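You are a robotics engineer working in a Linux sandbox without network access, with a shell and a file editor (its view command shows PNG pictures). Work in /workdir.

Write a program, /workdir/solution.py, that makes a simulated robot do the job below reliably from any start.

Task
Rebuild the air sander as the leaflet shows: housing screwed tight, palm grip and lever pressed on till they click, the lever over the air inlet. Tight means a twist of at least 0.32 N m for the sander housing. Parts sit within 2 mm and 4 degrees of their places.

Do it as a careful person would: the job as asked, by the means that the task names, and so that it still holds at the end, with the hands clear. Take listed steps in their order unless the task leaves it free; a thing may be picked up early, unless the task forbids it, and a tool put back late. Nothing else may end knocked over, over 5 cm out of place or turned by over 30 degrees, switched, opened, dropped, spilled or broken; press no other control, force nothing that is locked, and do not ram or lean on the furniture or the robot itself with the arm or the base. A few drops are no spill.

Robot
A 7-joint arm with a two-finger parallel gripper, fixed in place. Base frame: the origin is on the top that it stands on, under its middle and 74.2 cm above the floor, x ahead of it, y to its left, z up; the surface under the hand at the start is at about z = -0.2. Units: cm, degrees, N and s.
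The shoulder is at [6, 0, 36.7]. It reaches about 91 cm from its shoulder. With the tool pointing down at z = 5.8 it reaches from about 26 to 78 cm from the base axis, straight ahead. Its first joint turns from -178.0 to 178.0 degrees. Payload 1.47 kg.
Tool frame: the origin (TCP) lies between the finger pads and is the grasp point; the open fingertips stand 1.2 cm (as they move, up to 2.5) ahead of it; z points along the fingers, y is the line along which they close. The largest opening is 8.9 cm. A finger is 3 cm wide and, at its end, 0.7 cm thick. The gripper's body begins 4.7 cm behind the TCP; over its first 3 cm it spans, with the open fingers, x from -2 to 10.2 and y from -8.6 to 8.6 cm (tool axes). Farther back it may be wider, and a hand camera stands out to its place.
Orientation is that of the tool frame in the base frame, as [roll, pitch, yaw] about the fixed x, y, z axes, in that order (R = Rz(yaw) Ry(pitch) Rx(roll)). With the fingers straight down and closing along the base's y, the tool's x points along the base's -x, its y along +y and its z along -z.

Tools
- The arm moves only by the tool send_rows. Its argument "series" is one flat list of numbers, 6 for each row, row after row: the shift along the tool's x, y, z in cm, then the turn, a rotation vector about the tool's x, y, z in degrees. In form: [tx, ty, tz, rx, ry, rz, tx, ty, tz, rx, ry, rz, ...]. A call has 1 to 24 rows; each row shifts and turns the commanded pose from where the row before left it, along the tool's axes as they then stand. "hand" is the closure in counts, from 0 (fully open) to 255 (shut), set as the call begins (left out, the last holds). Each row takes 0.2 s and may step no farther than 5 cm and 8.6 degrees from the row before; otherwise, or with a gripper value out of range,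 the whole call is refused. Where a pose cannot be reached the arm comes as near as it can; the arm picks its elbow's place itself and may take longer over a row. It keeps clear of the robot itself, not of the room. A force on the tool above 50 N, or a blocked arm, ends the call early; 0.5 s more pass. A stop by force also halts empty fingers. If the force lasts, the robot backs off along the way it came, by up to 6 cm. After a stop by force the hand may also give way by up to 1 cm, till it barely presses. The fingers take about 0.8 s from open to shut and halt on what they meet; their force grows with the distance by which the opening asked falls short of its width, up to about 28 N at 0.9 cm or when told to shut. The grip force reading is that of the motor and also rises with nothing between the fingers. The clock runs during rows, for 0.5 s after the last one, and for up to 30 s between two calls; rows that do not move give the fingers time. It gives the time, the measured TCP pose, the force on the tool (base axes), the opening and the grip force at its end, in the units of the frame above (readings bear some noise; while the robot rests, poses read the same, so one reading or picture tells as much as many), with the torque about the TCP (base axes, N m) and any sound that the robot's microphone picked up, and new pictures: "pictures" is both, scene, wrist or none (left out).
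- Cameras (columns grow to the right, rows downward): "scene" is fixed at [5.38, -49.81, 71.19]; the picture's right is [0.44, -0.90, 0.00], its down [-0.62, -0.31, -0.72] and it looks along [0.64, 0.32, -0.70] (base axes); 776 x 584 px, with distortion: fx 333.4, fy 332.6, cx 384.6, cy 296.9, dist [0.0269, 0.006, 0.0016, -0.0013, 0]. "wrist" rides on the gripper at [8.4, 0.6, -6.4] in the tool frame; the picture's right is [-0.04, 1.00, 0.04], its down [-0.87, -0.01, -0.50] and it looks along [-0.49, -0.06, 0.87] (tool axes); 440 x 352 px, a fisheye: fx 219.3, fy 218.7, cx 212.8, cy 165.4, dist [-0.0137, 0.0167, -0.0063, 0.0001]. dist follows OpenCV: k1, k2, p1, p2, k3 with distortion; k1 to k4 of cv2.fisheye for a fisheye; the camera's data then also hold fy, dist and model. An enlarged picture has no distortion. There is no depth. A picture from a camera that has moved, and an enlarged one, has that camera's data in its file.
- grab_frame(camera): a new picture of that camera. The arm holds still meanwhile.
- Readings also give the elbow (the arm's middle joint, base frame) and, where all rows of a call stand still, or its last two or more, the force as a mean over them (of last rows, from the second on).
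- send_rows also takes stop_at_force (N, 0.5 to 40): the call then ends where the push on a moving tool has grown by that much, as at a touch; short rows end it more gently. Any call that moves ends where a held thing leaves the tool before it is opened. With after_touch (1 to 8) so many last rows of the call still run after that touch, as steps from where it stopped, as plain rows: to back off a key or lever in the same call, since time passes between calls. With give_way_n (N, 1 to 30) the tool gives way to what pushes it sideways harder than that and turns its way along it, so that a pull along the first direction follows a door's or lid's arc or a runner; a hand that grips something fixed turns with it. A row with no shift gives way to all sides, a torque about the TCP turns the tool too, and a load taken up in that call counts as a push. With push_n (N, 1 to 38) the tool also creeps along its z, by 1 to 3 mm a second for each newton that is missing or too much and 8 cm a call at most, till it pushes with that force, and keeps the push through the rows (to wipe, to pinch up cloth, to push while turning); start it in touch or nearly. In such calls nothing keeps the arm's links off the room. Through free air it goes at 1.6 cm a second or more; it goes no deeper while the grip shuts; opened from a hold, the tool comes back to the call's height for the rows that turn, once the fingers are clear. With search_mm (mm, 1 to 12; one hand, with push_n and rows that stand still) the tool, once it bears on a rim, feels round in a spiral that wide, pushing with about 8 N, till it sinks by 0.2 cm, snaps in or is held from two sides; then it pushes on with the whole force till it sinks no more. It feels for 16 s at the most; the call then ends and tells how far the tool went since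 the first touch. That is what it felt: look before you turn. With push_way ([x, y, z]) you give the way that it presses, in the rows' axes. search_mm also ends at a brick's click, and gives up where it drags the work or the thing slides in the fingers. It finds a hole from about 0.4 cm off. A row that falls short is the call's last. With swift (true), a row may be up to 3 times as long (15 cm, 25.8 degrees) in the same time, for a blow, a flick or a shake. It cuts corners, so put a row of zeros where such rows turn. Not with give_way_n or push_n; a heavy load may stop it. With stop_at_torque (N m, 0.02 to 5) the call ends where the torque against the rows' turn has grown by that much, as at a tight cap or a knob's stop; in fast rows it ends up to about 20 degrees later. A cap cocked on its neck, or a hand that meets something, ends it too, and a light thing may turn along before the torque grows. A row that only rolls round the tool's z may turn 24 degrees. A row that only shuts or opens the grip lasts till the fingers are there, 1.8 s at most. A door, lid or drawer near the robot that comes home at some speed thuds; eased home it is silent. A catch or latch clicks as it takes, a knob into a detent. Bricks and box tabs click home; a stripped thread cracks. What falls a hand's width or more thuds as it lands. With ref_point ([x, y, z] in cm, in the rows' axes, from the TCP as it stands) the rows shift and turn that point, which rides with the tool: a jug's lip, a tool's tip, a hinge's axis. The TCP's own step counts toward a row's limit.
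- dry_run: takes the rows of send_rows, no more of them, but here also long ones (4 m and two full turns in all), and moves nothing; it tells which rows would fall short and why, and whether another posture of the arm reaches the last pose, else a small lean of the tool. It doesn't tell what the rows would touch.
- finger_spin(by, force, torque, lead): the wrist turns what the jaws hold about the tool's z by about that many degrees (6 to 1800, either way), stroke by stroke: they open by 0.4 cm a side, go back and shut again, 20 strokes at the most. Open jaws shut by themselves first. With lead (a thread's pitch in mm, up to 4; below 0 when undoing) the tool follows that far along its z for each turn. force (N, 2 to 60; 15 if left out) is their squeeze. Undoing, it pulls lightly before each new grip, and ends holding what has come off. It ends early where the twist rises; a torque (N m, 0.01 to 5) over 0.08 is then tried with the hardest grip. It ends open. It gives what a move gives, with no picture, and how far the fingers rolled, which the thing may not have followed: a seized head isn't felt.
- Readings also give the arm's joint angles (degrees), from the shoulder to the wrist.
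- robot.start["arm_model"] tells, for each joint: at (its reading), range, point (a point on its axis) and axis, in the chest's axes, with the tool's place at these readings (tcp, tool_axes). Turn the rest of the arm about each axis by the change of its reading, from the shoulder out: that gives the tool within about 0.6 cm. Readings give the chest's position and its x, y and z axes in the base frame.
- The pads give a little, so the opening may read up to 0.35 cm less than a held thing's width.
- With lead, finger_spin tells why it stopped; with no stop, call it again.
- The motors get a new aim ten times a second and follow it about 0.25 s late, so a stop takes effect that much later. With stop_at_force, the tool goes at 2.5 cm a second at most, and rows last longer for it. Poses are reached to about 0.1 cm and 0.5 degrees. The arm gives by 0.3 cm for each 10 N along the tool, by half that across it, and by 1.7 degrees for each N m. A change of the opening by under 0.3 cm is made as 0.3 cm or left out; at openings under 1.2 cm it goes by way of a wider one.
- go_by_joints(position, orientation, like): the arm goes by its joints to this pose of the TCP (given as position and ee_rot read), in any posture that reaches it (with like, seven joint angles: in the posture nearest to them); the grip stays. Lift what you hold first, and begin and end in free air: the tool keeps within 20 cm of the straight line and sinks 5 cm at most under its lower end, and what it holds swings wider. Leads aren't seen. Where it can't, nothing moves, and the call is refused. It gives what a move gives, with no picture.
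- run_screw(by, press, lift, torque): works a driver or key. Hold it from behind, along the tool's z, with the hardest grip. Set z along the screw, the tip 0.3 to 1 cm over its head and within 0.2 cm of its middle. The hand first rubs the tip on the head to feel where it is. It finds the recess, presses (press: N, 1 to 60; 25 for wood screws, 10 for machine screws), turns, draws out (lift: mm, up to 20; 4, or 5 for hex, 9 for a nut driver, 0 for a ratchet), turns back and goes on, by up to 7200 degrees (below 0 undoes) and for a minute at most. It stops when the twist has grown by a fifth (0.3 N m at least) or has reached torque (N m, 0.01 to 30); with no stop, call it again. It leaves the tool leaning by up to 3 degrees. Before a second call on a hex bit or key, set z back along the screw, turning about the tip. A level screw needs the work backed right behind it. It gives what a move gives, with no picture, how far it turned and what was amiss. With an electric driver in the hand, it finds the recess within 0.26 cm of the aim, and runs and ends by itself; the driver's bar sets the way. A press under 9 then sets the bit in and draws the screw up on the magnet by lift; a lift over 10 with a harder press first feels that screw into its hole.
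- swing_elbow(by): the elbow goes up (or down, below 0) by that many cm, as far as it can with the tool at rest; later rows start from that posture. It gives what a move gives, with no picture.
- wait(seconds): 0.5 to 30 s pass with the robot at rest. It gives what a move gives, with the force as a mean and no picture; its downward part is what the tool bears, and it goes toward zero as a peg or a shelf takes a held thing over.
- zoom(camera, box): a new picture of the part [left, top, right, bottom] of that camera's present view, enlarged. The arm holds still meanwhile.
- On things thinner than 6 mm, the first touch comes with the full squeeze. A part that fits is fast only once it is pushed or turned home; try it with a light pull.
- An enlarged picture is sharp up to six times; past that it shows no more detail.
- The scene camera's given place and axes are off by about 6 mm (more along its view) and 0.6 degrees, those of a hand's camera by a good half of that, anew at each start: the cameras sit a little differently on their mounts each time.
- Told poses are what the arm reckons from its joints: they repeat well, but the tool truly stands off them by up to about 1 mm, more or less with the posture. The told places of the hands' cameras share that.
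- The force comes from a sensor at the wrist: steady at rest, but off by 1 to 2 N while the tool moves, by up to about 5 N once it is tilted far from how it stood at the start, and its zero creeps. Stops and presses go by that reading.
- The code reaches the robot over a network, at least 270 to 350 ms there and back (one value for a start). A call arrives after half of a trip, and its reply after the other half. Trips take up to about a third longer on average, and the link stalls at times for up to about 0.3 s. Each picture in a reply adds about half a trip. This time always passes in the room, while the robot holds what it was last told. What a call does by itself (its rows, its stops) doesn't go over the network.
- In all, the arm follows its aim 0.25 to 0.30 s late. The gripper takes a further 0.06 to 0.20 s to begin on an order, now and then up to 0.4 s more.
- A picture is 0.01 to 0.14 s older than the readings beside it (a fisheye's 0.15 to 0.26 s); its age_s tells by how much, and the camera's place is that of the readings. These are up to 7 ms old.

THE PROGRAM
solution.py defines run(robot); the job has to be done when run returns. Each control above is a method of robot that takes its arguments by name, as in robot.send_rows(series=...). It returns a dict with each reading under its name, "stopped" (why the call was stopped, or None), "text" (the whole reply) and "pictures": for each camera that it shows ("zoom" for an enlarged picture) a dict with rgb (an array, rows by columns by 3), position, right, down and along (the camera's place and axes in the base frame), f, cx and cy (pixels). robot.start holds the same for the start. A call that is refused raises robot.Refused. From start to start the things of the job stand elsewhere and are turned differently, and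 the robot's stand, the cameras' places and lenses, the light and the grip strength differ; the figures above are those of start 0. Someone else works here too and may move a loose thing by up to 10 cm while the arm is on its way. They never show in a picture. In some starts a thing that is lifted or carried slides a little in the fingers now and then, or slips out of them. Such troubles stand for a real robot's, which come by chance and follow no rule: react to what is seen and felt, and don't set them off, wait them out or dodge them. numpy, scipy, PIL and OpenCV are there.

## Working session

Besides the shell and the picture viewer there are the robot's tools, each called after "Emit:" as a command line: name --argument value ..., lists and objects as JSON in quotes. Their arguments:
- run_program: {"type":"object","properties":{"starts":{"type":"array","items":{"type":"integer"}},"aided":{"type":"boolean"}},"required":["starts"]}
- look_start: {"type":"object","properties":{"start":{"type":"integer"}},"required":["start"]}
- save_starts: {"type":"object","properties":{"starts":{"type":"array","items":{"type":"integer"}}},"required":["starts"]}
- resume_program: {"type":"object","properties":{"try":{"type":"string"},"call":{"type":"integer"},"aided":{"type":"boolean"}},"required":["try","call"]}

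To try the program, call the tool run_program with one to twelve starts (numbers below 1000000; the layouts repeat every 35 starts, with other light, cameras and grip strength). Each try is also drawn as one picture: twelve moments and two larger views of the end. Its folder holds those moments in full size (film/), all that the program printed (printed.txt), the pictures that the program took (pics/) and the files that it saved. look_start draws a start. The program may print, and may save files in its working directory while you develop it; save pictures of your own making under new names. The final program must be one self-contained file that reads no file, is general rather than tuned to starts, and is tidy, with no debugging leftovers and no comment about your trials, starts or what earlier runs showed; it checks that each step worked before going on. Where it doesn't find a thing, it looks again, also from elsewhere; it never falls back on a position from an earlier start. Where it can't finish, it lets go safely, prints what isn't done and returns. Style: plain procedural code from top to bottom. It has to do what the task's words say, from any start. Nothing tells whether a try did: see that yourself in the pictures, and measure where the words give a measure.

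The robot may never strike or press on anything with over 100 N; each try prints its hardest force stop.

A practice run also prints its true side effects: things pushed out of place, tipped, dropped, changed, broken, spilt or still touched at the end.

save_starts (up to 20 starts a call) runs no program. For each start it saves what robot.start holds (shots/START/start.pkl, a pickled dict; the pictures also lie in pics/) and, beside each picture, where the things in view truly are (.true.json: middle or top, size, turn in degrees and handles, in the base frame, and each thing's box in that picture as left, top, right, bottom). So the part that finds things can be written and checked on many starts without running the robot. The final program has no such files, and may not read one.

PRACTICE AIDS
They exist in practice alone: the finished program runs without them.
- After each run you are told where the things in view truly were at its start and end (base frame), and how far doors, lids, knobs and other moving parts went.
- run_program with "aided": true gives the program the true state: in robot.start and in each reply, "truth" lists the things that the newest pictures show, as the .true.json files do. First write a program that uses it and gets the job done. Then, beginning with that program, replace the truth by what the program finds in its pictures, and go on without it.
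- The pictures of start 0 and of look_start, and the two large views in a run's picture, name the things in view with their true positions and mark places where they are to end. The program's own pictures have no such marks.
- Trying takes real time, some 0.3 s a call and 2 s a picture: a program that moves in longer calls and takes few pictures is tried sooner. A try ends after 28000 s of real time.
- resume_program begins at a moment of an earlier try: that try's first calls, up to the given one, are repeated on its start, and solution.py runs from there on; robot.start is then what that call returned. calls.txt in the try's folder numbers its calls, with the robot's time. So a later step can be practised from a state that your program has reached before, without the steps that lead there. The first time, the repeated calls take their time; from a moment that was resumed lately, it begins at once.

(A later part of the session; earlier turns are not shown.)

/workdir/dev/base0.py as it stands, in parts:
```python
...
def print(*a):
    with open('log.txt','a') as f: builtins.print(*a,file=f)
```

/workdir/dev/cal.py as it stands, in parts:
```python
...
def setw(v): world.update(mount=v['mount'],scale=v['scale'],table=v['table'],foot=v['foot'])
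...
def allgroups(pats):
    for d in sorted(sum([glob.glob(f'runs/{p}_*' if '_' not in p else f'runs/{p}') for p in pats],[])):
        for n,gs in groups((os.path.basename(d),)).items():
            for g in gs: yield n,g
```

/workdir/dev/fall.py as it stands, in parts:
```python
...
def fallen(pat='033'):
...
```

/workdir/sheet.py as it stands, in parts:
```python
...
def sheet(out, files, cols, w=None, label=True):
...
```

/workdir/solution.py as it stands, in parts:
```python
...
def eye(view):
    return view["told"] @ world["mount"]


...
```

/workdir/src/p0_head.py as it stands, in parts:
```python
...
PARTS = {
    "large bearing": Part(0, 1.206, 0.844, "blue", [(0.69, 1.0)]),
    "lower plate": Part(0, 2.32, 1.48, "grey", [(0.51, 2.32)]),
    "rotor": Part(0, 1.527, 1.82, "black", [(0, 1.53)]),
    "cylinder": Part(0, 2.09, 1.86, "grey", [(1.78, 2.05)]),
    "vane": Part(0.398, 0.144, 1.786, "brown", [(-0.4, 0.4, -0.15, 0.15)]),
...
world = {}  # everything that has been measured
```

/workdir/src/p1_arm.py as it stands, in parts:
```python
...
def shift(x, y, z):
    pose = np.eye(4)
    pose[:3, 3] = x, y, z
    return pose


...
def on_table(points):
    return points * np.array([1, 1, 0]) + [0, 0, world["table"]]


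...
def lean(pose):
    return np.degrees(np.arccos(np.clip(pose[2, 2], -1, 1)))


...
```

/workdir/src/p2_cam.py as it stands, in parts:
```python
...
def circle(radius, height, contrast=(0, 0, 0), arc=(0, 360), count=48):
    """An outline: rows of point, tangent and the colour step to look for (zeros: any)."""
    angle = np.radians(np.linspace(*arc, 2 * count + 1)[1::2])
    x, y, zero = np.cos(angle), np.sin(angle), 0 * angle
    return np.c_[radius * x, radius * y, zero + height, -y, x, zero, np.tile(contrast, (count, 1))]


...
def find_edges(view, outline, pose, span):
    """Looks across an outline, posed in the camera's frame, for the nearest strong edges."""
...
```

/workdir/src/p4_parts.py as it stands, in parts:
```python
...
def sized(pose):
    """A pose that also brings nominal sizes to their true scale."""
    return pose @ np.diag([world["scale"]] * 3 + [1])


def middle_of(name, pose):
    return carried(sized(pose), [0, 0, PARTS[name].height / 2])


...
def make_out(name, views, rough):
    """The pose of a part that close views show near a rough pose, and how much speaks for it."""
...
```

```bash
cd /workdir && cat src/p6_job.py; cat src/dev.py; cat src/x_drop.py
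```

```text
# ---------------------------------------------------------------- putting parts on the work

def sink_to(point, height, step, force):
    """Lowers the tool till a point of its frame is at a nominal height, or till it touches."""
    way = (height - height_of(carried(arm["pose"], point))) * world["scale"]
    rise(way, step, stop_at_force=force)
    return height_of(carried(arm["pose"], point))


def line_up(point, target):
    """Brings a point of the tool's frame down to a target, taking out the arm's lag on the way."""
    for height, gain in ((0.9, 1), (0.45, 0.7), (0, 0.7)):
        miss = target + [0, 0, height] - carried(arm["pose"], point)
        if not slide(miss * [gain, gain, 1], 0.5, stop_at_force=5):
            break
    log("lined up", 10 * (target - carried(arm["pose"], point)))  #D


def check_hold(name, held):
    """Measures how the part sits between the fingers. None if it does not sit fit to be put in."""
    pose = levelled(arm["pose"] @ shift(0, -key_point(name, held)[1], 0) @ held)
    if PARTS[name].length:
        pose = pose @ spin("z", -wrap(heading_of(pose) - heading_of(arm["pose"]), 180))
    found, now = measure(name, [part_view(name, pose)], pose, (0.1, 0.1, 0.05, 0.5, 0.5, 10))
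    log("in hand", name, found, "d", np.round(10 * (inv(arm["pose"]) @ (now - pose))[:3, 3], 1), "axis",  #D
        np.degrees((inv(arm["pose"]) @ now)[:2, 2]).round(1), _err(name, now))  #D
    if name in ("vane", "housing"):
        return inv(arm["pose"]) @ pose
    return inv(arm["pose"]) @ now if found > 0.42 and lean(now) < 4 else None


def insert(name, held, home):
    """Lowers the held part onto the work and feels around if it catches. True if it went in."""
    seat, key, arm["heard"] = SEATS[name], key_point(name, held), ""
    target = np.r_[key_point(name, home)[:2], on_shaft(seat.meets + 0.3)[2, 3]]
    for aside in FEELING:
        line_up(key, target + arm["aim"][:3, :2] @ aside)
        height = sink_to(key, seat.entered - 0.25, 0.2, 4)
        if height > seat.entered and name != "vane" and holding(width_of(name)):
            send(np.zeros((2, 6)), push_n=8, search_mm=4)
            log("EV feel", round(height, 2))  #D
            height = height_of(carried(arm["pose"], key))
        if height < seat.entered:
            height = sink_to(key, seat.home - 0.1, 0.25, 7 if "bearing" in name else 3)
        log("insert", name, height, aside)  #D
        if height < seat.entered or not holding(width_of(name)):
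            return holding(width_of(name))
        rise(target[2] + 1.3 - carried(arm["pose"], key)[2], 1)
    return False


def bring(name, poses, homes):
    """Takes a part from one of its poses to one of its homes, and lets go there.

    True if it went in, False if not, and None if there is no upright grasp for it.
    """
    plan = plan_transfer(name, poses, homes)
    if plan is None:
        return None
    pose, grasp, home, tool = plan
    held = pick_up(name, pose, grasp, opening_for(width_of(name)))
    if held is None:
        return False
    hover = above(tool, (max(SEATS[name].meets, SHAFT_TOP) - SEATS[name].home) * world["scale"] + 2)
    sits = check_hold(name, held) if travel(hover) and holding(width_of(name)) else None
    done = sits is not None and insert(name, sits, home)
    if done and name == "vane":
        slide(0.12 * home[:3, 0], 0.06)  # to the root of its slot
    if done or arm["width"] < 0.1:
        let_go(0.6 if name == "vane" else 1.0)
    rise(max(0.5, hover[2, 3] - arm["aim"][2, 3]))
    if arm["load"]:
        log("EV aside")  #D
        set_down(name, held, free_places(name, levelled(pose)))
    return done


def put_on(name, homes):
    """Finds a part, makes it handy where need be, and puts it on the work."""
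    for _ in range(8):
        pose = locate(name)
        if pose is None:
            return False
        if lean(pose) > 45:
            possible = stand_housing(pose)
        else:
            done = bring(name, [pose], homes) if lean(pose) < 6 else None
            if done:
                world["loose"].discard(name)
                return True
            possible = done is False or move_part(name, pose, free_places(name, pose))
        if not possible:
            return False
    return False


def clicked():
    return "snap" in arm["heard"] or "click" in arm["heard"]


def press(name, force, heading=None):
    """Pushes a part with the fingertips till it clicks, or bears that force at home.

    Gives by how much its top then stands proud.
    """
    seat = SEATS[name]
    top, tip = seat.home + PARTS[name].height, [0, 0, fingertip(seat.astride)]
    start = on_shaft(max(top + 0.6, SHAFT_TOP + 0.9))
    heading = bearing(world["foot"]) if heading is None else heading
    if not travel(above(start, tip[2] + 1.3) @ pointing_down(heading), WORK):
        return np.inf
    set_opening(seat.astride)
    line_up(tip, start[:3, 3])
    unloaded = arm["aim"]
    proud = sink_to(tip, top - 0.6, 0.25, 3) - top
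    for _ in range(32):
        log("press", name, proud, arm["force"])  #D
        if clicked() or proud < -0.4 or arm["force"][2] > (force if proud < 0.12 else 37):
            break
        slide([*0.015 * arm["force"][:2], -0.3], 0.15)
        proud = height_of(carried(arm["pose"], tip)) - top
    slide([*(unloaded - arm["aim"])[:2, 3], (arm["pose"] - arm["aim"])[2, 3] + 0.2], 0.5)
    rise(unloaded[2, 3] + 1.5 - arm["aim"][2, 3], 1)
    return proud


def fit_disc(name, force, headings=range(0, 360, 10)):
    """Puts a round part on the shaft and makes sure that it is home."""
    for _ in range(3):
        if not put_on(name, [on_shaft(SEATS[name].home, heading) for heading in headings]):
            return False
        proud = press(name, force)
        log("RESULT", name, proud, arm["heard"])  #D
        if proud > -0.4:
            return proud < 0.5
    return False


def redness(view, pose, point):
    """How red a view is around a nominal point of a part."""
    return tones(sample(view, carried(sized(pose), table_grid(point, 0.1, 0.05))))[0].mean()


def rotor_slots():
    """The directions of the rotor's empty slots, seen from above; None if it cannot be made out."""
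    rotor = on_shaft(SEATS["rotor"].home)
    if not look_down_on(middle_of("rotor", rotor), 18):
        return None
    view = part_view("rotor", rotor)
    found, rotor = measure("rotor", [view], rotor, (0.05, 0.05, 0.003, 0.05, 0.05, 20), range(0, 72, 6),
                           (7, 4, 3, 2))
    slots = np.arange(0, 360, 72)
    red = np.array([redness(view, rotor @ spin("z", slot), [1.12, 0, 1.79]) for slot in slots])
    log("slots", found, heading_of(rotor), 10 * (rotor - on_shaft(5.28))[:3, 3], red)  #D
    return heading_of(rotor) + slots[red < 0.25] if found > 0.55 else None


def standing_vanes(holder):
    """The poses of the vanes in the holder, each both ways round."""
    poses = []
    for along in np.arange(-2, 3) * VANE_PITCH:
        if all(redness(view, holder, [along, 0, 2.08]) > redness(view, holder, [along, 1.4, 1]) + 0.15
               for view in world["views"]):
            foot = shift(*carried(sized(holder), [along, 0, 0.29]))
            poses += [foot @ spin("z", heading_of(holder) + turn) for turn in (90, -90)]
    log("vanes", len(poses) // 2)  #D
    return poses


def fit_vanes():
    """Fills the rotor's five slots."""
    for _ in range(16):
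        slots = rotor_slots()
        if slots is None or not len(slots):
            return slots is not None
        homes = [on_shaft(SEATS["vane"].home, slot + 180) @ shift(-1.16 * world["scale"], 0, 0)
                 for slot in slots]
        holder = locate("holder")
        poses = [] if holder is None else standing_vanes(holder)
        if not poses:
            return False
        if bring("vane", poses, homes) is None:
            world.setdefault("holder's place", holder)
            grasps = [inv(holder) @ working_grasps("vane", pose)[0] for pose in poses]
            if not move_part("holder", holder, free_places("holder", holder), [grasps[:2], grasps[-2:]]):
                return False
    return False


def return_holder():
    """Puts the holder back if it had to be moved into reach."""
    place = world.get("holder's place")
    for _ in range(0 if place is None else 3):
        pose = locate("holder")
        if pose is None:
            return False
        askew = wrap(heading_of(pose) - heading_of(place), 180)
        if norm((pose - place)[:3, 3]) < 2.5 and abs(askew) < 15:
            return True
        move_part("holder", pose, np.array([shift(*place[:3, 3]) @ spin("z", heading_of(pose) - askew)]))
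    return place is None


def turn_housing(height):
    """Grips the housing, turns it by up to half a turn and lets go. Gives the greatest twist felt."""
    hover = above(working_grasps("housing", on_shaft(height, bearing(world["foot"]) - 90))[0], 2.8)
    if not swing(hover, postures([hover])[0]):
        return None
    if not slide((above(hover, -2.8) - arm["pose"])[:3, 3], 0.5, stop_at_force=8):
        return None
    idle = arm["twist"]
    send(np.zeros((3, 6)), hand=255)
    tightening = send([[0, 0, 0, 0, 0, 7.5]] * 24, push_n=4, stop_at_torque=0.15)["stopped"]
    twist = arm["twist"] - idle
    for _ in range(18):
        if not (tightening or twist > 0.12) or twist > AMPLY_TIGHT:
            break
        send([[0, 0, 0, 0, 0, 2], np.zeros(6)])
        twist = max(twist, arm["twist"] - idle)
    turned = (heading_of(hover) - heading_of(arm["pose"]) + 20) % 360 - 20
    log("stroke", turned, twist, tightening)  #D
    let_go()
    rise(2.8)
    send([[0, 0, 0, 0, 0, -turned / 12]] * 12)
    return twist


def screw_housing():
    """Puts the housing over the motor and turns it till it is tight and down."""
    if not put_on("housing", [on_shaft(SEATS["housing"].home, turn) for turn in range(0, 360, 2)]):
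        return False
    block_work(6, 11.5)
    for stroke in range(14):
        twist = turn_housing(max(3.85 - 0.075 * stroke, SEATS["housing"].home))
        if twist is None or twist > 0.15:
            break
    rise(5)
    proud = press("housing", -5)
    log("RESULT housing", proud, twist)  #D
    return twist is not None and twist > TIGHT and abs(proud) < 0.2


def fit_palm_grip():
    return fit_disc("palm grip", 37)


def inlet_heading():
    """The direction of the fitted housing's inlet, or None if it cannot be made out."""
    housing = on_shaft(SEATS["housing"].home)
    if not look_down_on(middle_of("housing", housing), 26):
        return None
    view = part_view("housing", housing)
    ring = carried(sized(housing), circle(3.4, 4.8, count=360)[None, :, :3])
    rough = ndimage.gaussian_filter1d(tones(sample(view, ring))[0][0], 9, mode="wrap").argmax()
    found, housing = measure("housing", [view], housing, (0.05, 0.05, 0.01, 0.1, 0.1, 5), [rough], (6, 4, 2))
    log("inlet", found, rough, heading_of(housing), _err("housing", housing))  #D
    return heading_of(housing) if found > 0.35 else None


def fit_lever():
    """Presses the lever on with its thin end over the inlet."""
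    inlet = inlet_heading()
    if inlet is None:
        return False
    if not put_on("lever", [on_shaft(SEATS["lever"].home, inlet) @ shift(-SOCKET * world["scale"], 0, 0)]):
        return False
    proud = press("lever", 37, bearing(world["foot"]) + wrap(inlet - bearing(world["foot"]), 180))
    log("RESULT lever", proud, arm["heard"])  #D
    return abs(proud) < 0.3


# ---------------------------------------------------------------- the job

def get_ready(robot):
    """Finds and measures the fixture, the parts and what stands around them."""
    start = robot.start
    arm.update(robot=robot, model=start["arm_model"], chest=start["chest position"], heard="", load=[])
    arm["shoulder"] = np.add(arm["chest"], arm["model"]["point"][0])
    note(start)
    arm["lens"] = as_view(start["pictures"]["wrist"])
    arm.update(aim=arm["pose"], camera=inv(arm["pose"]) @ arm["lens"]["told"])
    stand = [(0, 4, 0, 14.3, 17.3, 0, 10), (*arm["shoulder"][:2], 0, 0, 0, 6.5, 43)]
    world.clear()
    world.update(mount=np.eye(4), table=0.0, scale=1.05, blocks={"stand": stand}, parts={},
                 loose=set(PARTS) - {"vane"}, fallen={"vane"})
    world["vanes in holder"] = True
    rise(max(0, 42 - arm["aim"][2, 3]), 4)
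    slide(carried(spin("z", bearing(arm["aim"][:3, 3])), [max(0, 42 - reach(arm["aim"][:3, 3])), 0, 0]), 4)
    world["foot"] = find_fixture(start["pictures"]["scene"])
    if world["foot"] is None:
        return False
    wide, close = survey(world["foot"])
    block_work(4, 10)
    map_room(wide)
    if not measure_fixture(world["foot"]) or not touch_shaft():
        return False
    map_room(wide)
    block_work(2.4, SEATS["large bearing"].home)
    block_plate(close[-1][0])
    take_stock(close)
    return True


def run(robot):
    steps = [
        ("finding the fixture", lambda: get_ready(robot)),
        ("large bearing", lambda: fit_disc("large bearing", 28)),
        ("lower end plate", lambda: fit_disc("lower plate", -5)),
        ("rotor", lambda: fit_disc("rotor", -5, bearing(world["foot"]) + np.arange(36, 360, 72))),
        ("cylinder", lambda: fit_disc("cylinder", -5)),
        ("vanes", fit_vanes),
        ("upper end plate", lambda: fit_disc("upper plate", -5)),
        ("small bearing", lambda: fit_disc("small bearing", 28)),
        ("housing", screw_housing),
        ("palm grip", fit_palm_grip),
        ("lever", fit_lever),
        ("putting the vane holder back", return_holder),
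    ]
    for number, (name, step) in enumerate(steps):
        log("=====", name); arm["tag"] = name  #D
        if not step():
            print("Not done:", ", ".join(name for name, _ in steps[number:]))
            break
    else:
        print("The sander is rebuilt.")
    if "scale" in world and world["foot"] is not None:
        look_down_on(world["foot"], SURVEY_DISTANCE)
        _final()  #D




# ---- dev harness
import pickle as _pk, time as _tm, traceback as _tb
_L=[]; _N=[0]
np.set_printoptions(suppress=True,linewidth=200,precision=3)
def _f(a):
    if isinstance(a,(float,np.floating)): return f'{a:.3f}'
    return str(a)
def log(*a):
    with open('log.txt','a') as f: print(*[_f(x) for x in a],file=f)
_SK=('time_s','position','ee_rot','ft_force','torque','width','finger_force','joint angles','elbow','chest position','chest axes','mean force',"joints allow a turn about the tool's z of")
class _Spy:
    def __init__(s,r): s.r=r; s.start=r.start; s.Refused=r.Refused
    def __getattr__(s,n):
        def call(**k):
            _N[0]+=1
            try: r=getattr(s.r,n)(**k)
            except s.r.Refused as e: log(f'#{_N[0]} REFUSED',n,k,e); raise
            if r.get('pictures'):
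                for c,p in r['pictures'].items():
                    p['i']=len(_L); p=dict(p); p['jpg']=cv2.imencode('.png',p.pop('rgb'))[1]
                    p.update(truth=r.get('truth'),pose=arm.get('pose'),width=arm.get('width'),tag=arm.get('tag',''),call=_N[0],mount=world.get('mount'),scale=world.get('scale'),table=world.get('table'),foot=world.get('foot')); _L.append(p); arm['truth']=r.get('truth')
                log(f'#{_N[0]} pic {len(_L)-1}',n,arm.get('tag',''))
            elif 'position' in r:
                ex=' | '.join(l for l in r['text'].split('\n') if l.split(':')[0] not in _SK).replace("stops so far: 1, the hardest at 50 N","").replace("the force on the tool changed by as much as was asked; the commanded pose now lies on the row's line, as far along as the tool got",'TOUCH')
                log(f"#{_N[0]} {r['time_s']}",n[:4],r['position'],'F',r['ft_force'],'Tz',r['torque'][2],'w',r['width'],np.round(r['joint angles']).astype(int) if n[0]=='g' else {a:b for a,b in k.items() if a not in('series','seconds')} or '',ex)
            return r
        return call
_TN={'lower plate':'lower end plate','upper plate':'upper end plate','rotor':'slotted rotor','cylinder':'motor cylinder','vane':'rotor vane','holder':'vane holder','housing':'sander housing','lever':'throttle lever'}
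def _fit(views,name,guess,best):
    import sys
    for v in views: _L[v['i']].setdefault('fits',[]).append((name,sys._getframe(2).f_code.co_name,guess,*best))
def _rough(views,name,rough):
    _L[views[-1]['i']]['rough']=(name,rough,[v['i'] for v in views],{k:__import__('copy').deepcopy(world[k]) for k in('blocks','fallen','parts')})
def _err(name,pose):
    T=[t for t in arm.get('truth') or [] if t['name']==_TN.get(name,name)]
    if not T: return ''
    m=middle_of(name,pose); t=min(T,key=lambda t:norm(m-t['centre']))
    if name=='housing': m=carried(sized(pose),[1.62,0,3.78])
    return f"TRUE err {np.round(10*(m-t['centre']),1)} yaw {wrap(heading_of(pose)-t['yaw'],{'rotor':72,'vane':180,'holder':180}.get(name,360)):.0f} tilt {t['tilt']}"
def _final():
    arm['tag']='final'; close_view(on_shaft(8)[:3,3],9)
_run=run
def run(robot):
    try: _run(_Spy(robot))
    except BaseException: log(_tb.format_exc()); raise
    finally:
        log('cpu',_tm.process_time()); _pk.dump((_L,{k:v for k,v in world.items() if k!='room'},{k:v for k,v in arm.items() if k in('model','chest','shoulder','camera','white')}),open('log.pkl','wb'))
def _true(name, near=None):
    T=[t for t in arm.get('truth') or [] if t['name']==_TN.get(name,name)]
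    if name=='vane':
        H=world['parts']['holder']
        T=[t for t in T if all(norm(np.subtract(t['centre'],c))>.4 for c in _old) and not (t['tilt']<8 and abs(carried(inv(H),t['centre'])[1])<.5)]
    return T[0] if T else None
_old=[]
def _shots(name,place):
    arm['tag']='drop '+name
    place=np.r_[place[:2],world['table']+1]
    look_down_on(place,30); close_view(place,14); t=_true(name)
    if t is None: look_down_on(place,46); whole_view(); t=_true(name)
    log('EV DROP',name,None if t is None else (t['tilt'],round(t['centre'][2]-world['table'],1),round(norm((t['centre']-place)[:2]),1),round(norm((t['centre']-world['foot'])[:2]),1)))
    if t is None: return None
    c=np.array(t['centre']); 
    if name=='vane': _old.append(c)
    arm['tag']='fallen '+name
    P=shift(*c-[0,0,PARTS[name].height/2])
    for apart in (0,14,14):
        if look_down_on(c,28,apart): part_view(name,P)
    if name!='vane': remember(name,P)
    return t
def _drop(name,rng,tilted):
    if name=='vane':
        holder=locate('holder'); poses=standing_vanes(holder) if holder is not None else []
        if not poses: return
        G=np.array([working_grasps('vane',p)[0] for p in poses]); b=best_of(G,abs(wrap(heading_of(G)-bearing(G[:,:3,3]))),1.5,['holder'])
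        if b is None: return
        held=pick_up(name,poses[b],G[b],1.5)
    else:
        pose=locate(name)
        if pose is None: return
        w,G,C=next(loose_grasps(name,pose)); b=best_of(G,C,opening_for(w),[name])
        if b is None: return
        held=pick_up(name,pose,G[b],opening_for(w))
    if held is None: return
    a,f=arm['pose'][:3,3].copy(),world['foot']; u=rng.random()
    if tilted:
        p=free_places(name,shift(*a[:2],world['table']))[0][:3,3]
        travel(shift(*p[:2],world['table']+rng.uniform(14,18))@pointing_down(bearing(p),rng.choice([85,100,110,120]))) or travel(shift(*p[:2],world['table']+14)@pointing_down(bearing(p),85))
        let_go()
    elif u<.2 and name=='vane': let_go()
    elif u<.6:
        travel(shift(*f[:2]+rng.normal(0,.1,2)+(name=='vane')*rng.normal(0,1,2),world['table']+14)@pointing_down(bearing(f))@shift(rng.choice([0,1.5,3]),0,0)); let_go()
    else:
        s=rng.uniform(.3,.8); p=a+(f-a)*s
        travel(shift(*p[:2],world['table']+14)@pointing_down(bearing(p))); d=(f-a)*[1,1,0]
        slide(d/norm(d)*6,1.5,hand=counts(arm['width']+1.2)); arm['load']=[]
    return _shots(name,arm['pose'][:3,3])
def run(robot):
    rng=np.random.default_rng(int(abs(robot.start['position'][0]*1000+robot.start['position'][1]*100)))
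    arm['tag']='finding'
    if not get_ready(robot): return
    names=['large bearing','lower plate','rotor','cylinder','upper plate','small bearing','palm grip','lever']
    if rng.random()<.5:
        arm['tag']='build'
        fit_disc("large bearing", 28); fit_disc("lower plate", -5); fit_disc("rotor", -5, bearing(world["foot"]) + np.arange(36, 360, 72)); fit_disc("cylinder", -5)
        names=names[4:]
    for _ in range(5): _drop('vane',rng,False)
    ok=[]
    for n in names:
        t=_drop(n,rng,False)
        if t and t['tilt']<3 and t['centre'][2]-world['table']<1.1: ok.append(n)
    for n in ok: _drop(n,rng,True)
```

```bash
cd /workdir && cat ed.py build.py lg.sh; cat dev/sum.py; cat dev/res.py; ls dev runs | head -120
```

```text
def sub(f,a,b,n=1):
    p='/workdir/src/'+[x for x in __import__('os').listdir('/workdir/src') if x.startswith(f)][0]; s=open(p).read()
    assert s.count(a)>=1,('missing',f,a[:60]); assert n==0 or s.count(a)==n,('many',f,a[:60],s.count(a))
    open(p,'w').write(s.replace(a,b))
def fn(f,name,text):
    import re
    p='/workdir/src/'+[x for x in __import__('os').listdir('/workdir/src') if x.startswith(f)][0]; s=open(p).read()
    a=s.index(f'\ndef {name}(')+1; m=re.search(r'\n\n\n',s[a:]); b=a+m.end()
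    open(p,'w').write(s[:a]+(text.strip('\n')+'\n\n\n' if text else '')+s[b:])
import sys,re
# usage: build.py dev|final part...
mode=sys.argv[1]; parts=sys.argv[2:]
import glob
if not parts: parts=sorted(glob.glob('src/p*.py'))
s=''.join(open(p).read() for p in parts)
if mode=='final': s=''.join(l for l in s.splitlines(True) if not l.rstrip().endswith('#D')).rstrip()+'\n'
else: s+=open('src/dev.py').read()
open('solution.py','w').write(s); compile(s,'solution.py','exec'); print(len(s.splitlines()),'lines')
#!/bin/bash
# lg.sh start [grep pattern]
d=$(ls -d runs/*_start$1 | tail -1); echo $d
if [ -n "$2" ]; then grep -E "$2" $d/log.txt | cut -c1-${W:-170}; else grep -vE '^#|^travel|^vane |^press|^spot' $d/log.txt | cut -c1-${W:-170}; fi
import sys,glob,re
# one block per try of a run: compact event list
for d in sorted(glob.glob(f'/workdir/runs/{sys.argv[1]}_*')):
    s=int(d.split('start')[1]); out=[]; ins=0
    try: lines=open(d+'/log.txt').read().splitlines()
    except OSError: continue
    for i,l in enumerate(lines):
        w=l.split()
        if l.startswith('====='): out.append('|'+''.join(x[0] for x in w[1:]).upper())
        elif l.startswith('insert'):
            if l.endswith('(0, 0)'): out.append('i')
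            else: out[-1]+='+'
        elif l.startswith('move '): out.append('mv'+w[w.index('cost')+1].split('.')[0])
        elif l.startswith('RESULT'): m=re.search(r'(-?\d+\.\d+|inf)(.*)',l); out.append(f'={float(m[1]):.2f}'+m[2].replace(':','').rstrip())
        elif 'left the tool' in l: out.append('SLIP'+w[0])
        elif 'REFUSED' in l: out.append('REF'+w[0])
        elif 'passed its limit' in l: out.append('F50'+w[0])
        elif 'heard' in l and 'snap' not in l: out.append('heard'+l.split('heard')[1][:12]+w[0])
        elif l.startswith('EV '): out.append(l[3:])
        elif l.startswith('Traceback'): out.append('CRASH '+[x for x in lines[i:] if x.strip()][-2])
    p=open(d+'/printed.txt').read().strip().split(',')[0]
    print(s,f'L{s%35}',p,' '.join(out).replace('|FTF ','').replace(' |','|'))
# res.py TRY bodyfile [nodev]: builds a solution.py for resume_program, with the world of that try
import sys,glob,base64,zlib,pickle,subprocess
exec(open('dev/off.py').read())
VERB[0]=0
L=loadw(sys.argv[1]); lens={k:v for k,v in arm['lens'].items() if k in('model','dist','f','fy','cx','cy','told')}; lens['rgb']=np.zeros((352,440,3),'u1')
w=dict(world); w['room']=(np.minimum(w['room'],15)*4).round().astype('i1'); w.pop('views',0); w['floor']=w['floor'][66,66]
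blob=base64.b64encode(zlib.compress(pickle.dumps((w,{k:arm[k] for k in('model','chest','shoulder','camera','white')},lens)),9)).decode()
subprocess.run(['python3','build.py','dev']); s=open('solution.py').read()
body=open(sys.argv[2]).read()
s=s.replace('_run=run\n',f'''def _run(robot):
    import base64,zlib
    w,a,lens=_pk.loads(zlib.decompress(base64.b64decode("{blob}")))
    world.update(w); world['room']=w['room']/4.; world['floor']=table_grid(w['floor'],66,ROOM_CELL); arm.update(a,lens=lens,robot=robot,heard='',load=[],tag='res')
    note(robot.start); arm['aim']=arm['pose']
'''+''.join('    '+l for l in body.splitlines(True)))
open('solution.py','w').write(s); compile(s,'s','exec'); print(len(s))
dev:
base0.py
cal.py
cal11.npy
cal46.npy
fall.py
layouts.py
off.py
refs.py
res.py
scales.npy
show.py
stat.py
sum.py
t1.py
t10.py
t11.py
t12.py
t13.py
t14.py
t15.py
t16.py
t17.py
t2.py
t20.py
t21.py
t22.py
t23.py
t24.py
t25.py
t26.py
t27.py
t28.py
t29.py
t3.py
t30.py
t31.py
t32.py
t33.py
t34.py
t35.py
t36.py
t37.py
t38.py
t39.py
t4.py
t5.py
t6.py
t7.py
t8.py
t9.py
vis0.py
x_common.py

runs:
003_start2
004_start2
005_start11
006_start11
008_start11
008_start46
009_start11
010_start11
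011_start11
012_start11
013_start11
014_start11
015_start11
016_start11
017_start11
018_start11
019_start11
020_start11
021_start11
022_start11
023_start105
023_start116
024_start140
024_start144
024_start150
024_start152
024_start154
024_start157
024_start159
024_start161
024_start166
024_start167
024_start170
024_start171
025_start177
025_start209
026_start177
026_start209
027_start210
027_start211
027_start213
027_start214
027_start215
027_start216
027_start217
027_start218
027_start219
027_start220
028_start220
029_start219
030_start219
031_start214
032_start221
032_start222
032_start223
032_start224
032_start225
032_start226
032_start227
032_start228
032_start229
032_start230
032_start231
032_start232
033_start10
```

```bash
cd /workdir && cat dev/off.py dev/cal.py dev/fall.py dev/t38.py dev/t39.py; python3 dev/sum.py 032
```

```text
import sys,glob,pickle
sys.path.insert(0,'/workdir')
from sheet import sheet
for _p in sorted(glob.glob('/workdir/src/p*.py')): exec(compile(open(_p).read(),_p,'exec'))
np.set_printoptions(suppress=True,linewidth=200,precision=3)
def log(*a):
    if VERB[0]: print(*[f'{x:.3f}' if isinstance(x,float) else x for x in a])
VERB=[1]
def load(d,tags=None):
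    d=sorted(glob.glob(f'/workdir/runs/*{d}'))[-1]
    L,w,a=pickle.load(open(d+'/log.pkl','rb')); world.clear(); world.update(w); world.setdefault('fallen',{'vane'}); world.setdefault('vanes in holder',True); arm.update(a); arm.setdefault('white',np.ones(3,'f')); out=[]
    for i,p in enumerate(L):
        if i==0 and tags: as_view(dict(p,rgb=cv2.imdecode(p['jpg'],1)))
        if tags and not any(p['tag'].startswith(t) for t in tags): continue
        p['rgb']=cv2.imdecode(p.pop('jpg'),1); p['i']=i; out.append(as_view(p))
    return out
def bgr(v): return v['rgb'][:,:,::-1].copy()
def lab(im,t):
    im=np.ascontiguousarray(im); cv2.putText(im,str(t),(3,18),0,0.6,(255,255,255),3); cv2.putText(im,str(t),(3,18),0,0.6,(0,0,200),1); return im
def draw(v,pts,k=1,im=None,ok=None):
    if im is None: im=cv2.resize(bgr(v),None,fx=k,fy=k,interpolation=cv2.INTER_CUBIC)
    for i,u in enumerate((pixels(v,pts)+.5)*k-.5):
        cv2.circle(im,(int(round(u[0])),int(round(u[1]))),1,(255,0,255) if ok is None or ok[i] else (255,255,0),-1)
    return im
TN={'lower plate':'lower end plate','upper plate':'upper end plate','rotor':'slotted rotor','cylinder':'motor cylinder','vane':'rotor vane','holder':'vane holder','housing':'sander housing','lever':'throttle lever'}
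def drawfit(v,n,P,k=1):
    o=outline(n,carried(inv(P),eye(v)[:3,3])); C=sized(inv(eye(v))@P); at,nr,w=find_edges(v,o,C,2)
    g=((pixels(v,carried(C,o[:,:3]))-at)*nr).sum(1)
    return draw(v,carried(C,o[:,:3]),k,ok=(w>.2)&(abs(g)<1.5))
def _fit(*a): pass
def _rough(*a): pass
def _err(*a): return ''
def loadw(d):
    L=load(d); W=[v for v in L if v.get('model')=='fisheye' and v['tag'].startswith('finding')]
    arm['lens']=W[0]; map_room(W[-7:]); return L
# gathers recorded groups of views per part
exec(open('dev/off.py').read())
import os
def groups(pats=('02[5-7]','029','03?')):
    G={}
    for d in sorted(sum([glob.glob(f'runs/{p}_*' if '_' not in p else f'runs/{p}') for p in pats],[])):
        if not os.path.exists(d+'/log.pkl'): continue
        L=load(os.path.basename(d)); cur=None
        for v in L:
            for n,who,g,f,P in v.get('fits',[])[-1:]:
                v['eye']=v['told']@v['mount']; v['who']=who; v['d']=d[5:]; v['guess']=g; v['f0']=f; v['P0']=P
                if who=='inspect' and cur and cur['n']==n and cur['views'][-1]['i']==v['i']-1 and len(cur['views'])==1 and cur['who']=='inspect': cur['views'].append(v)
                else: cur=dict(n=n,who=who,views=[v]); G.setdefault(n,[]).append(cur)
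    return G
def setw(v): world.update(mount=v['mount'],scale=v['scale'],table=v['table'],foot=v['foot'])
def truth(n,v,P):
    T=[t for t in v['truth'] or [] if t['name']==TN.get(n,n)]
    if not T: return None
    return min(T,key=lambda t:norm(P[:3,3]-t['centre']))

def allgroups(pats):
    for d in sorted(sum([glob.glob(f'runs/{p}_*' if '_' not in p else f'runs/{p}') for p in pats],[])):
        for n,gs in groups((os.path.basename(d),)).items():
            for g in gs: yield n,g
exec(open('dev/cal.py').read())
def fallen(pat='033'):
    for d in sorted(glob.glob(f'runs/{pat}_*')):
        L=load(os.path.basename(d),['drop','fallen'])
        for k,v in enumerate(L):
            if v['tag'].startswith('fallen') and L[k-1]['tag'].startswith('drop'):
                n=v['tag'][7:]; setw(v)
                t=min([t for u in L[k:k+3] for t in u['truth'] or [] if t['name']==TN.get(n,n)] or [dict(tilt=-1,centre=[0,0,0])],key=lambda t:norm(pixels(v,carried(inv(eye(v)),t['centre']))-220))
                yield d.split('start')[1],n,t,L[k:k+3],[u for u in L[max(0,k-2):k] if u.get('model')!='fisheye'][-1]
exec(open('dev/fall.py').read())
import time
ims=[]
for s,n,t,V,W in fallen():
    if t['tilt']<0 or (len(sys.argv)>1 and (n=='vane')!=(sys.argv[1]=='v')): continue
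    world['fallen']={n}; c=np.array(t['centre']); F=[]; log=lambda *a:F.append('%d/%d@%d'%(100*a[2],100*a[3],a[4]))
    t0=time.time()
    up=c[2]-world['table']>3; skip=len(sys.argv)>2 and t['tilt']<3
    if skip: continue
    pl=c-[0,0,PARTS[n].height/2] if up else on_table(c)
    sc,rough=spot(n,[W],pl,5+PARTS[n].length)[0]; d=norm((middle_of(n,rough)-c)[:2])
    if d>1.5: rough=shift(*pl)
    m,P=make_out(n,V[:2],rough); P=settled(n,P) if m>.72 else None
    print(s,V[0]['i'],n[:7],'T',t['tilt'],'%.1f'%(c[2]-world['table']),'| wide %.2f %.1f |'%(sc,d),' '.join(F),'|',None if P is None else '%d %s'%(lean(P),(10*(middle_of(n,P)-c)).round()),'%.1fs'%(time.time()-t0))
exec(open('dev/fall.py').read()); VERB[0]=0
want=sys.argv[1]; M=[]; ims=[]
rs=np.arange(.4,2.9,.01); zs=np.arange(-.5,1.7,.04)
for s,n,t,V,W in fallen(sys.argv[2] if len(sys.argv)>2 else '033'):
    if n!=want or t['tilt']<178: continue
    c=np.array(t['centre']); h=PARTS[n].height*world['scale']
    P=shift(*c[:2],world['table']+h)@spin('x',180)
    f,P=measure(n,V[:1],P,(.3,.3,.001,.01,.01,1))
    A=np.zeros((len(zs),len(rs))); ring=circle(1,0,count=90)[:,:3]
    for v in V:
        for i,z in enumerate(zs):
            im=sample(v,carried(sized(P),rs[:,None,None]*ring+[0,0,z]))
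            A[i]+=np.minimum(norm(np.gradient(im,axis=0),axis=2)/v['grain'],8).mean(1)
    M.append(A); ims+=[drawfit(v,n,P) for v in V[:2]]
    pk=(A==ndimage.maximum_filter(A,(15,7)))*A
    print(s,f,[(round(rs[j],2).item(),round(zs[i],2).item(),round(A[i,j]/3,1).item()) for i,j in zip(*np.unravel_index(np.argsort(-pk.ravel())[:9],A.shape))])
sheet('v/a.png',ims,4,400)
221 L11 Not done: vanes |LB i =0.01|LEP i =0.02|R i =0.00|C i =-0.01|V i i i i SLIP#383
222 L12 The sander is rebuilt. |LB i =-0.03|LEP i =0.01|R mv17 SLIP#191 SLIP#211 feel 8.730 i feel 8.700+ feel 8.700+ feel 8.670+ feel 8.660+ aside feel 8.690 i feel 8.450+ feel 8.450+ feel 8.440+ feel 8.440+ aside feel 8.760 i feel 8.740+ feel 8.740+ feel 8.740+ feel 8.700+ aside feel 8.720 i feel 8.730+ feel 8.710+ feel 8.710+ =-0.57 s s s s REF#458 REF#460 REF#462 s s s s s s s s s s s s s s gone aside feel 8.770 i feel 8.700+ feel 8.670+ feel 8.520+ SLIP#613 feel 8.280+ SLIP#615 aside mv0 gone s i =-0.01|C i =-0.04|V feel 6.990 i i feel 7.010 i mv50 i i|UEP i =-0.03|SB i =0.01|H i =-0.02 0.450|PG mv30 i SLIP#1129 =-0.07  snap|L s s s mv10 gone mv20 i =-0.02  snap|PTVHB mv0
223 L13 The sander is rebuilt. |LB i =-0.01|LEP i =-0.01|R mv40 i =-0.02|C i =-0.01|V i i feel 7.010 i i i|UEP i =-0.01|SB i SLIP#502 =0.04|H mv0 i =0.01 0.490|PG i =-0.00  snap|L s s s mv30 nogrip i =-0.01  snap|PTVHB
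224 L14 Not done: vanes |LB i =-0.00|LEP i =0.04|R i =-0.00|C i =-0.01|V noway noway noway noway noway noway noway noway noway noway noway noway noway noway noway noway
225 L15 The sander is rebuilt. |LB i =-0.01|LEP i =0.02|R mv10 i =0.01|C gone i =-0.03|V i i i i i|UEP i =0.02|SB i SLIP#508 =0.06|H mv0 i =0.03 0.450|PG i =-0.01  snap|L mv20 feel 10.790 i =-0.01  snap|PTVHB
226 L16 Not done: lever |LB i =-0.06|LEP i =-0.01|R i =-0.03|C i =-0.04|V feel 7.040 i i i mv0 i i|UEP i =-0.03|SB i SLIP#491 =-0.00|H i =-0.04 0.450|PG i SLIP#636 =-0.04  snap|L noway noway noway noway noway noway noway noway
227 L17 Not done: vanes |LB i =0.02|LEP mv10 i =0.04|R i =0.00|C i =0.00|V feel 7.030 i feel 7.010+ feel 6.970+ feel 6.980+ feel 7.040 i i mv10 feel 7.070 i feel 6.970+ feel 6.970+ feel 6.940+ feel 6.880+ aside i
228 L18 The sander is rebuilt. |LB i =-0.01|LEP i =0.00|R i =-0.01|C i =-0.01|V i i i i mv0 i|UEP i =-0.02|SB i F50#493 =0.01|H mv30 i =-0.00 0.490|PG mv23 i =0.01  snap|L mv10 feel 10.830 i =-0.02  snap|PTVHB mv0
229 L19 The sander is rebuilt. |LB i =-0.02|LEP SLIP#151 aside i =0.02|R i =-0.01|C i =-0.01|V i i i mv0 i i|UEP i =-0.03|SB i =0.01|H i =-0.01 0.490|PG mv30 i =-0.01  snap|L mv10 feel 10.840 i =-0.01  snap|PTVHB mv0
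230 L20 The sander is rebuilt. |LB i =0.00|LEP i =0.03|R mv10 i =-0.02|C i =-0.01|V i i i i mv0 i|UEP i =-0.01|SB mv30 i SLIP#529 =0.04|H mv0 i =-0.01 0.450|PG gone i SLIP#715 =-0.01  snap|L mv10 feel 10.830 i =-0.03|PTVHB mv0
231 L21 Not done: lever |LB i =-0.03|LEP i =0.01|R mv20 feel 8.530 i =-0.02|C i =-0.01|V i feel 6.990 i feel 7.060 i SLIP#363 nogrip i mv0 i|UEP i =-0.03|SB i =0.01|H REF#555 REF#558 i =-0.02 0.490|PG i =-0.05  snap|L mv10 SLIP#741 mv135 SLIP#763 nogrip mv40 noway mv40 noway mv40 noway mv40 noway mv40 noway
232 L22 The sander is rebuilt. |LB mv40 i =-0.06|LEP i =-0.00|R mv30 i =-0.02|C i =-0.02|V i feel 7.050 i i i i|UEP i =-0.04|SB i =-0.02|H mv60 i =-0.00 0.480|PG mv13 i =-0.00  snap|L mv10 gone mv0 i =-0.02  snap|PTVHB
```

```bash
cd /workdir && cat > dev/t40.py <<'E'
exec(open('dev/fall.py').read()); VERB[0]=0
ims=[]
for s,n,t,V,W in fallen():
    if n not in sys.argv[1:] or t['tilt']<0: continue
    ims+=[lab(bgr(v),f"{s} {n[:5]} {t['tilt']}") for v in V[:2]]
print(len(ims)); sheet('v/a.png',ims[:48],8,220)
E
python3 dev/t40.py 'upper plate' 'lower plate'
```

```text
18
```

View /workdir/v/a.png

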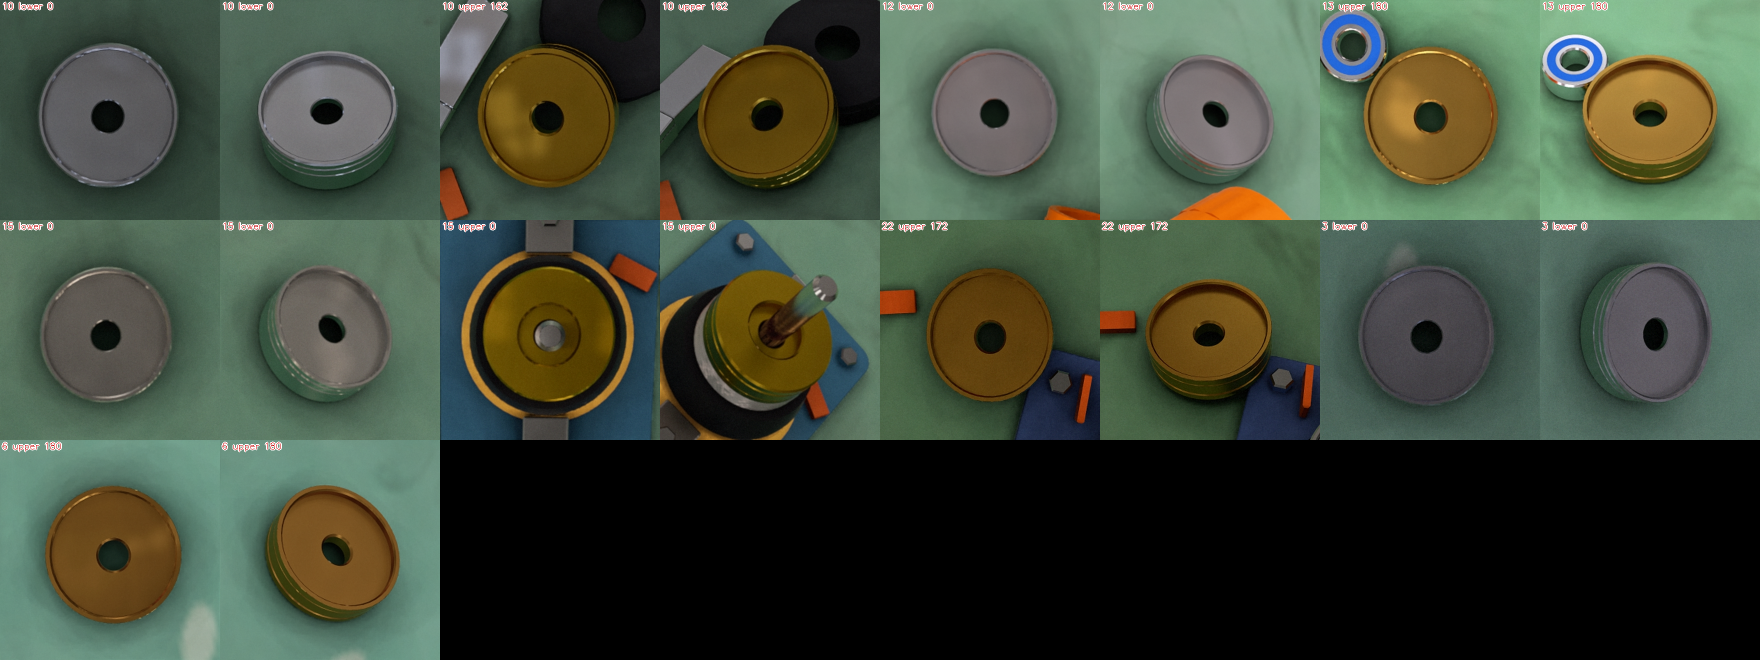

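```bash
cd /workdir && cat > dev/t41.py <<'E'
exec(open('dev/fall.py').read()); VERB[0]=0
def pocket(name,views,pose):
    ring=circle(1.15,PARTS[name].height*(lean(pose)<90))
    return [round(float(find_edges(v,ring,sized(inv(eye(v))@pose),9)[2].mean()),2) for v in views]
for s,n,t,V,W in fallen():
    if 'plate' not in n or t['tilt']<0: continue
    world['fallen']={n}; c=np.array(t['centre']); up=c[2]-world['table']>3
    m,P=make_out(n,V[:2],shift(*(c-[0,0,.6] if up else on_table(c))))
    print(s,n,t['tilt'],round(m,2),round(lean(P)),(10*(middle_of(n,P)-c)).round(),pocket(n,V[:2],P))
R={}
for n,g in allgroups(['027','032']):
    if 'plate' in n and g['who']=='inspect' and len(g['views'])==2:
        v=g['views'][-1]; setw(v)
        if v['f0']>.5: R.setdefault(n,[]).append(pocket(n,g['views'],v['P0']))
for n in R: print(n,R[n])
E
python3 dev/t41.py
```

```text
10 lower plate 0 1.11 0 [-0. -1. -0.] [0.0, 0.0]
10 upper plate 162 0.87 17 [-1. -0.  1.] [0.02, 0.0]
12 lower plate 0 1.22 1 [-0. -1. -2.] [0.0, 0.0]
13 upper plate 180 0.84 179 [-1. -0. -0.] [0.04, 0.0]
15 lower plate 0 1.13 0 [-1.  0.  1.] [0.01, 0.01]
15 upper plate 0 0.89 2 [ 0. -0.  1.] [1.0, 0.94]
22 upper plate 172 0.84 7 [ 1. -0.  1.] [0.01, 0.02]
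3 lower plate 0 1.05 0 [0. 1. 1.] [0.0, 0.01]
6 upper plate 180 0.8 5 [-0. -0.  3.] [0.0, 0.2]
lower plate [[0.0, 0.0], [0.0, 0.02], [0.0, 0.0], [0.0, 0.0], [0.0, 0.0], [0.0, 0.0], [0.0, 0.02], [0.0, 0.0], [0.0, 0.0], [0.0, 0.04], [0.0, 0.0], [0.01, 0.01], [0.0, 0.01], [0.0, 0.0], [0.0, 0.0], [0.0, 0.01], [0.0, 0.0], [0.02, 0.0], [0.02, 0.01], [0.0, 0.0], [0.02, 0.0], [0.01, 0.01], [0.0, 0.0], [0.01, 0.0], [0.0, 0.03]]
upper plate [[0.98, 0.96], [1.0, 0.93], [1.0, 0.99], [0.97, 0.94], [0.99, 0.96], [1.0, 1.0], [0.96, 0.88], [0.95, 0.95], [1.0, 1.0], [1.0, 1.0], [1.0, 1.0], [1.0, 1.0], [1.0, 1.0], [1.0, 0.99], [0.98, 1.0], [1.0, 1.0], [1.0, 0.81], [1.0, 1.0]]
```

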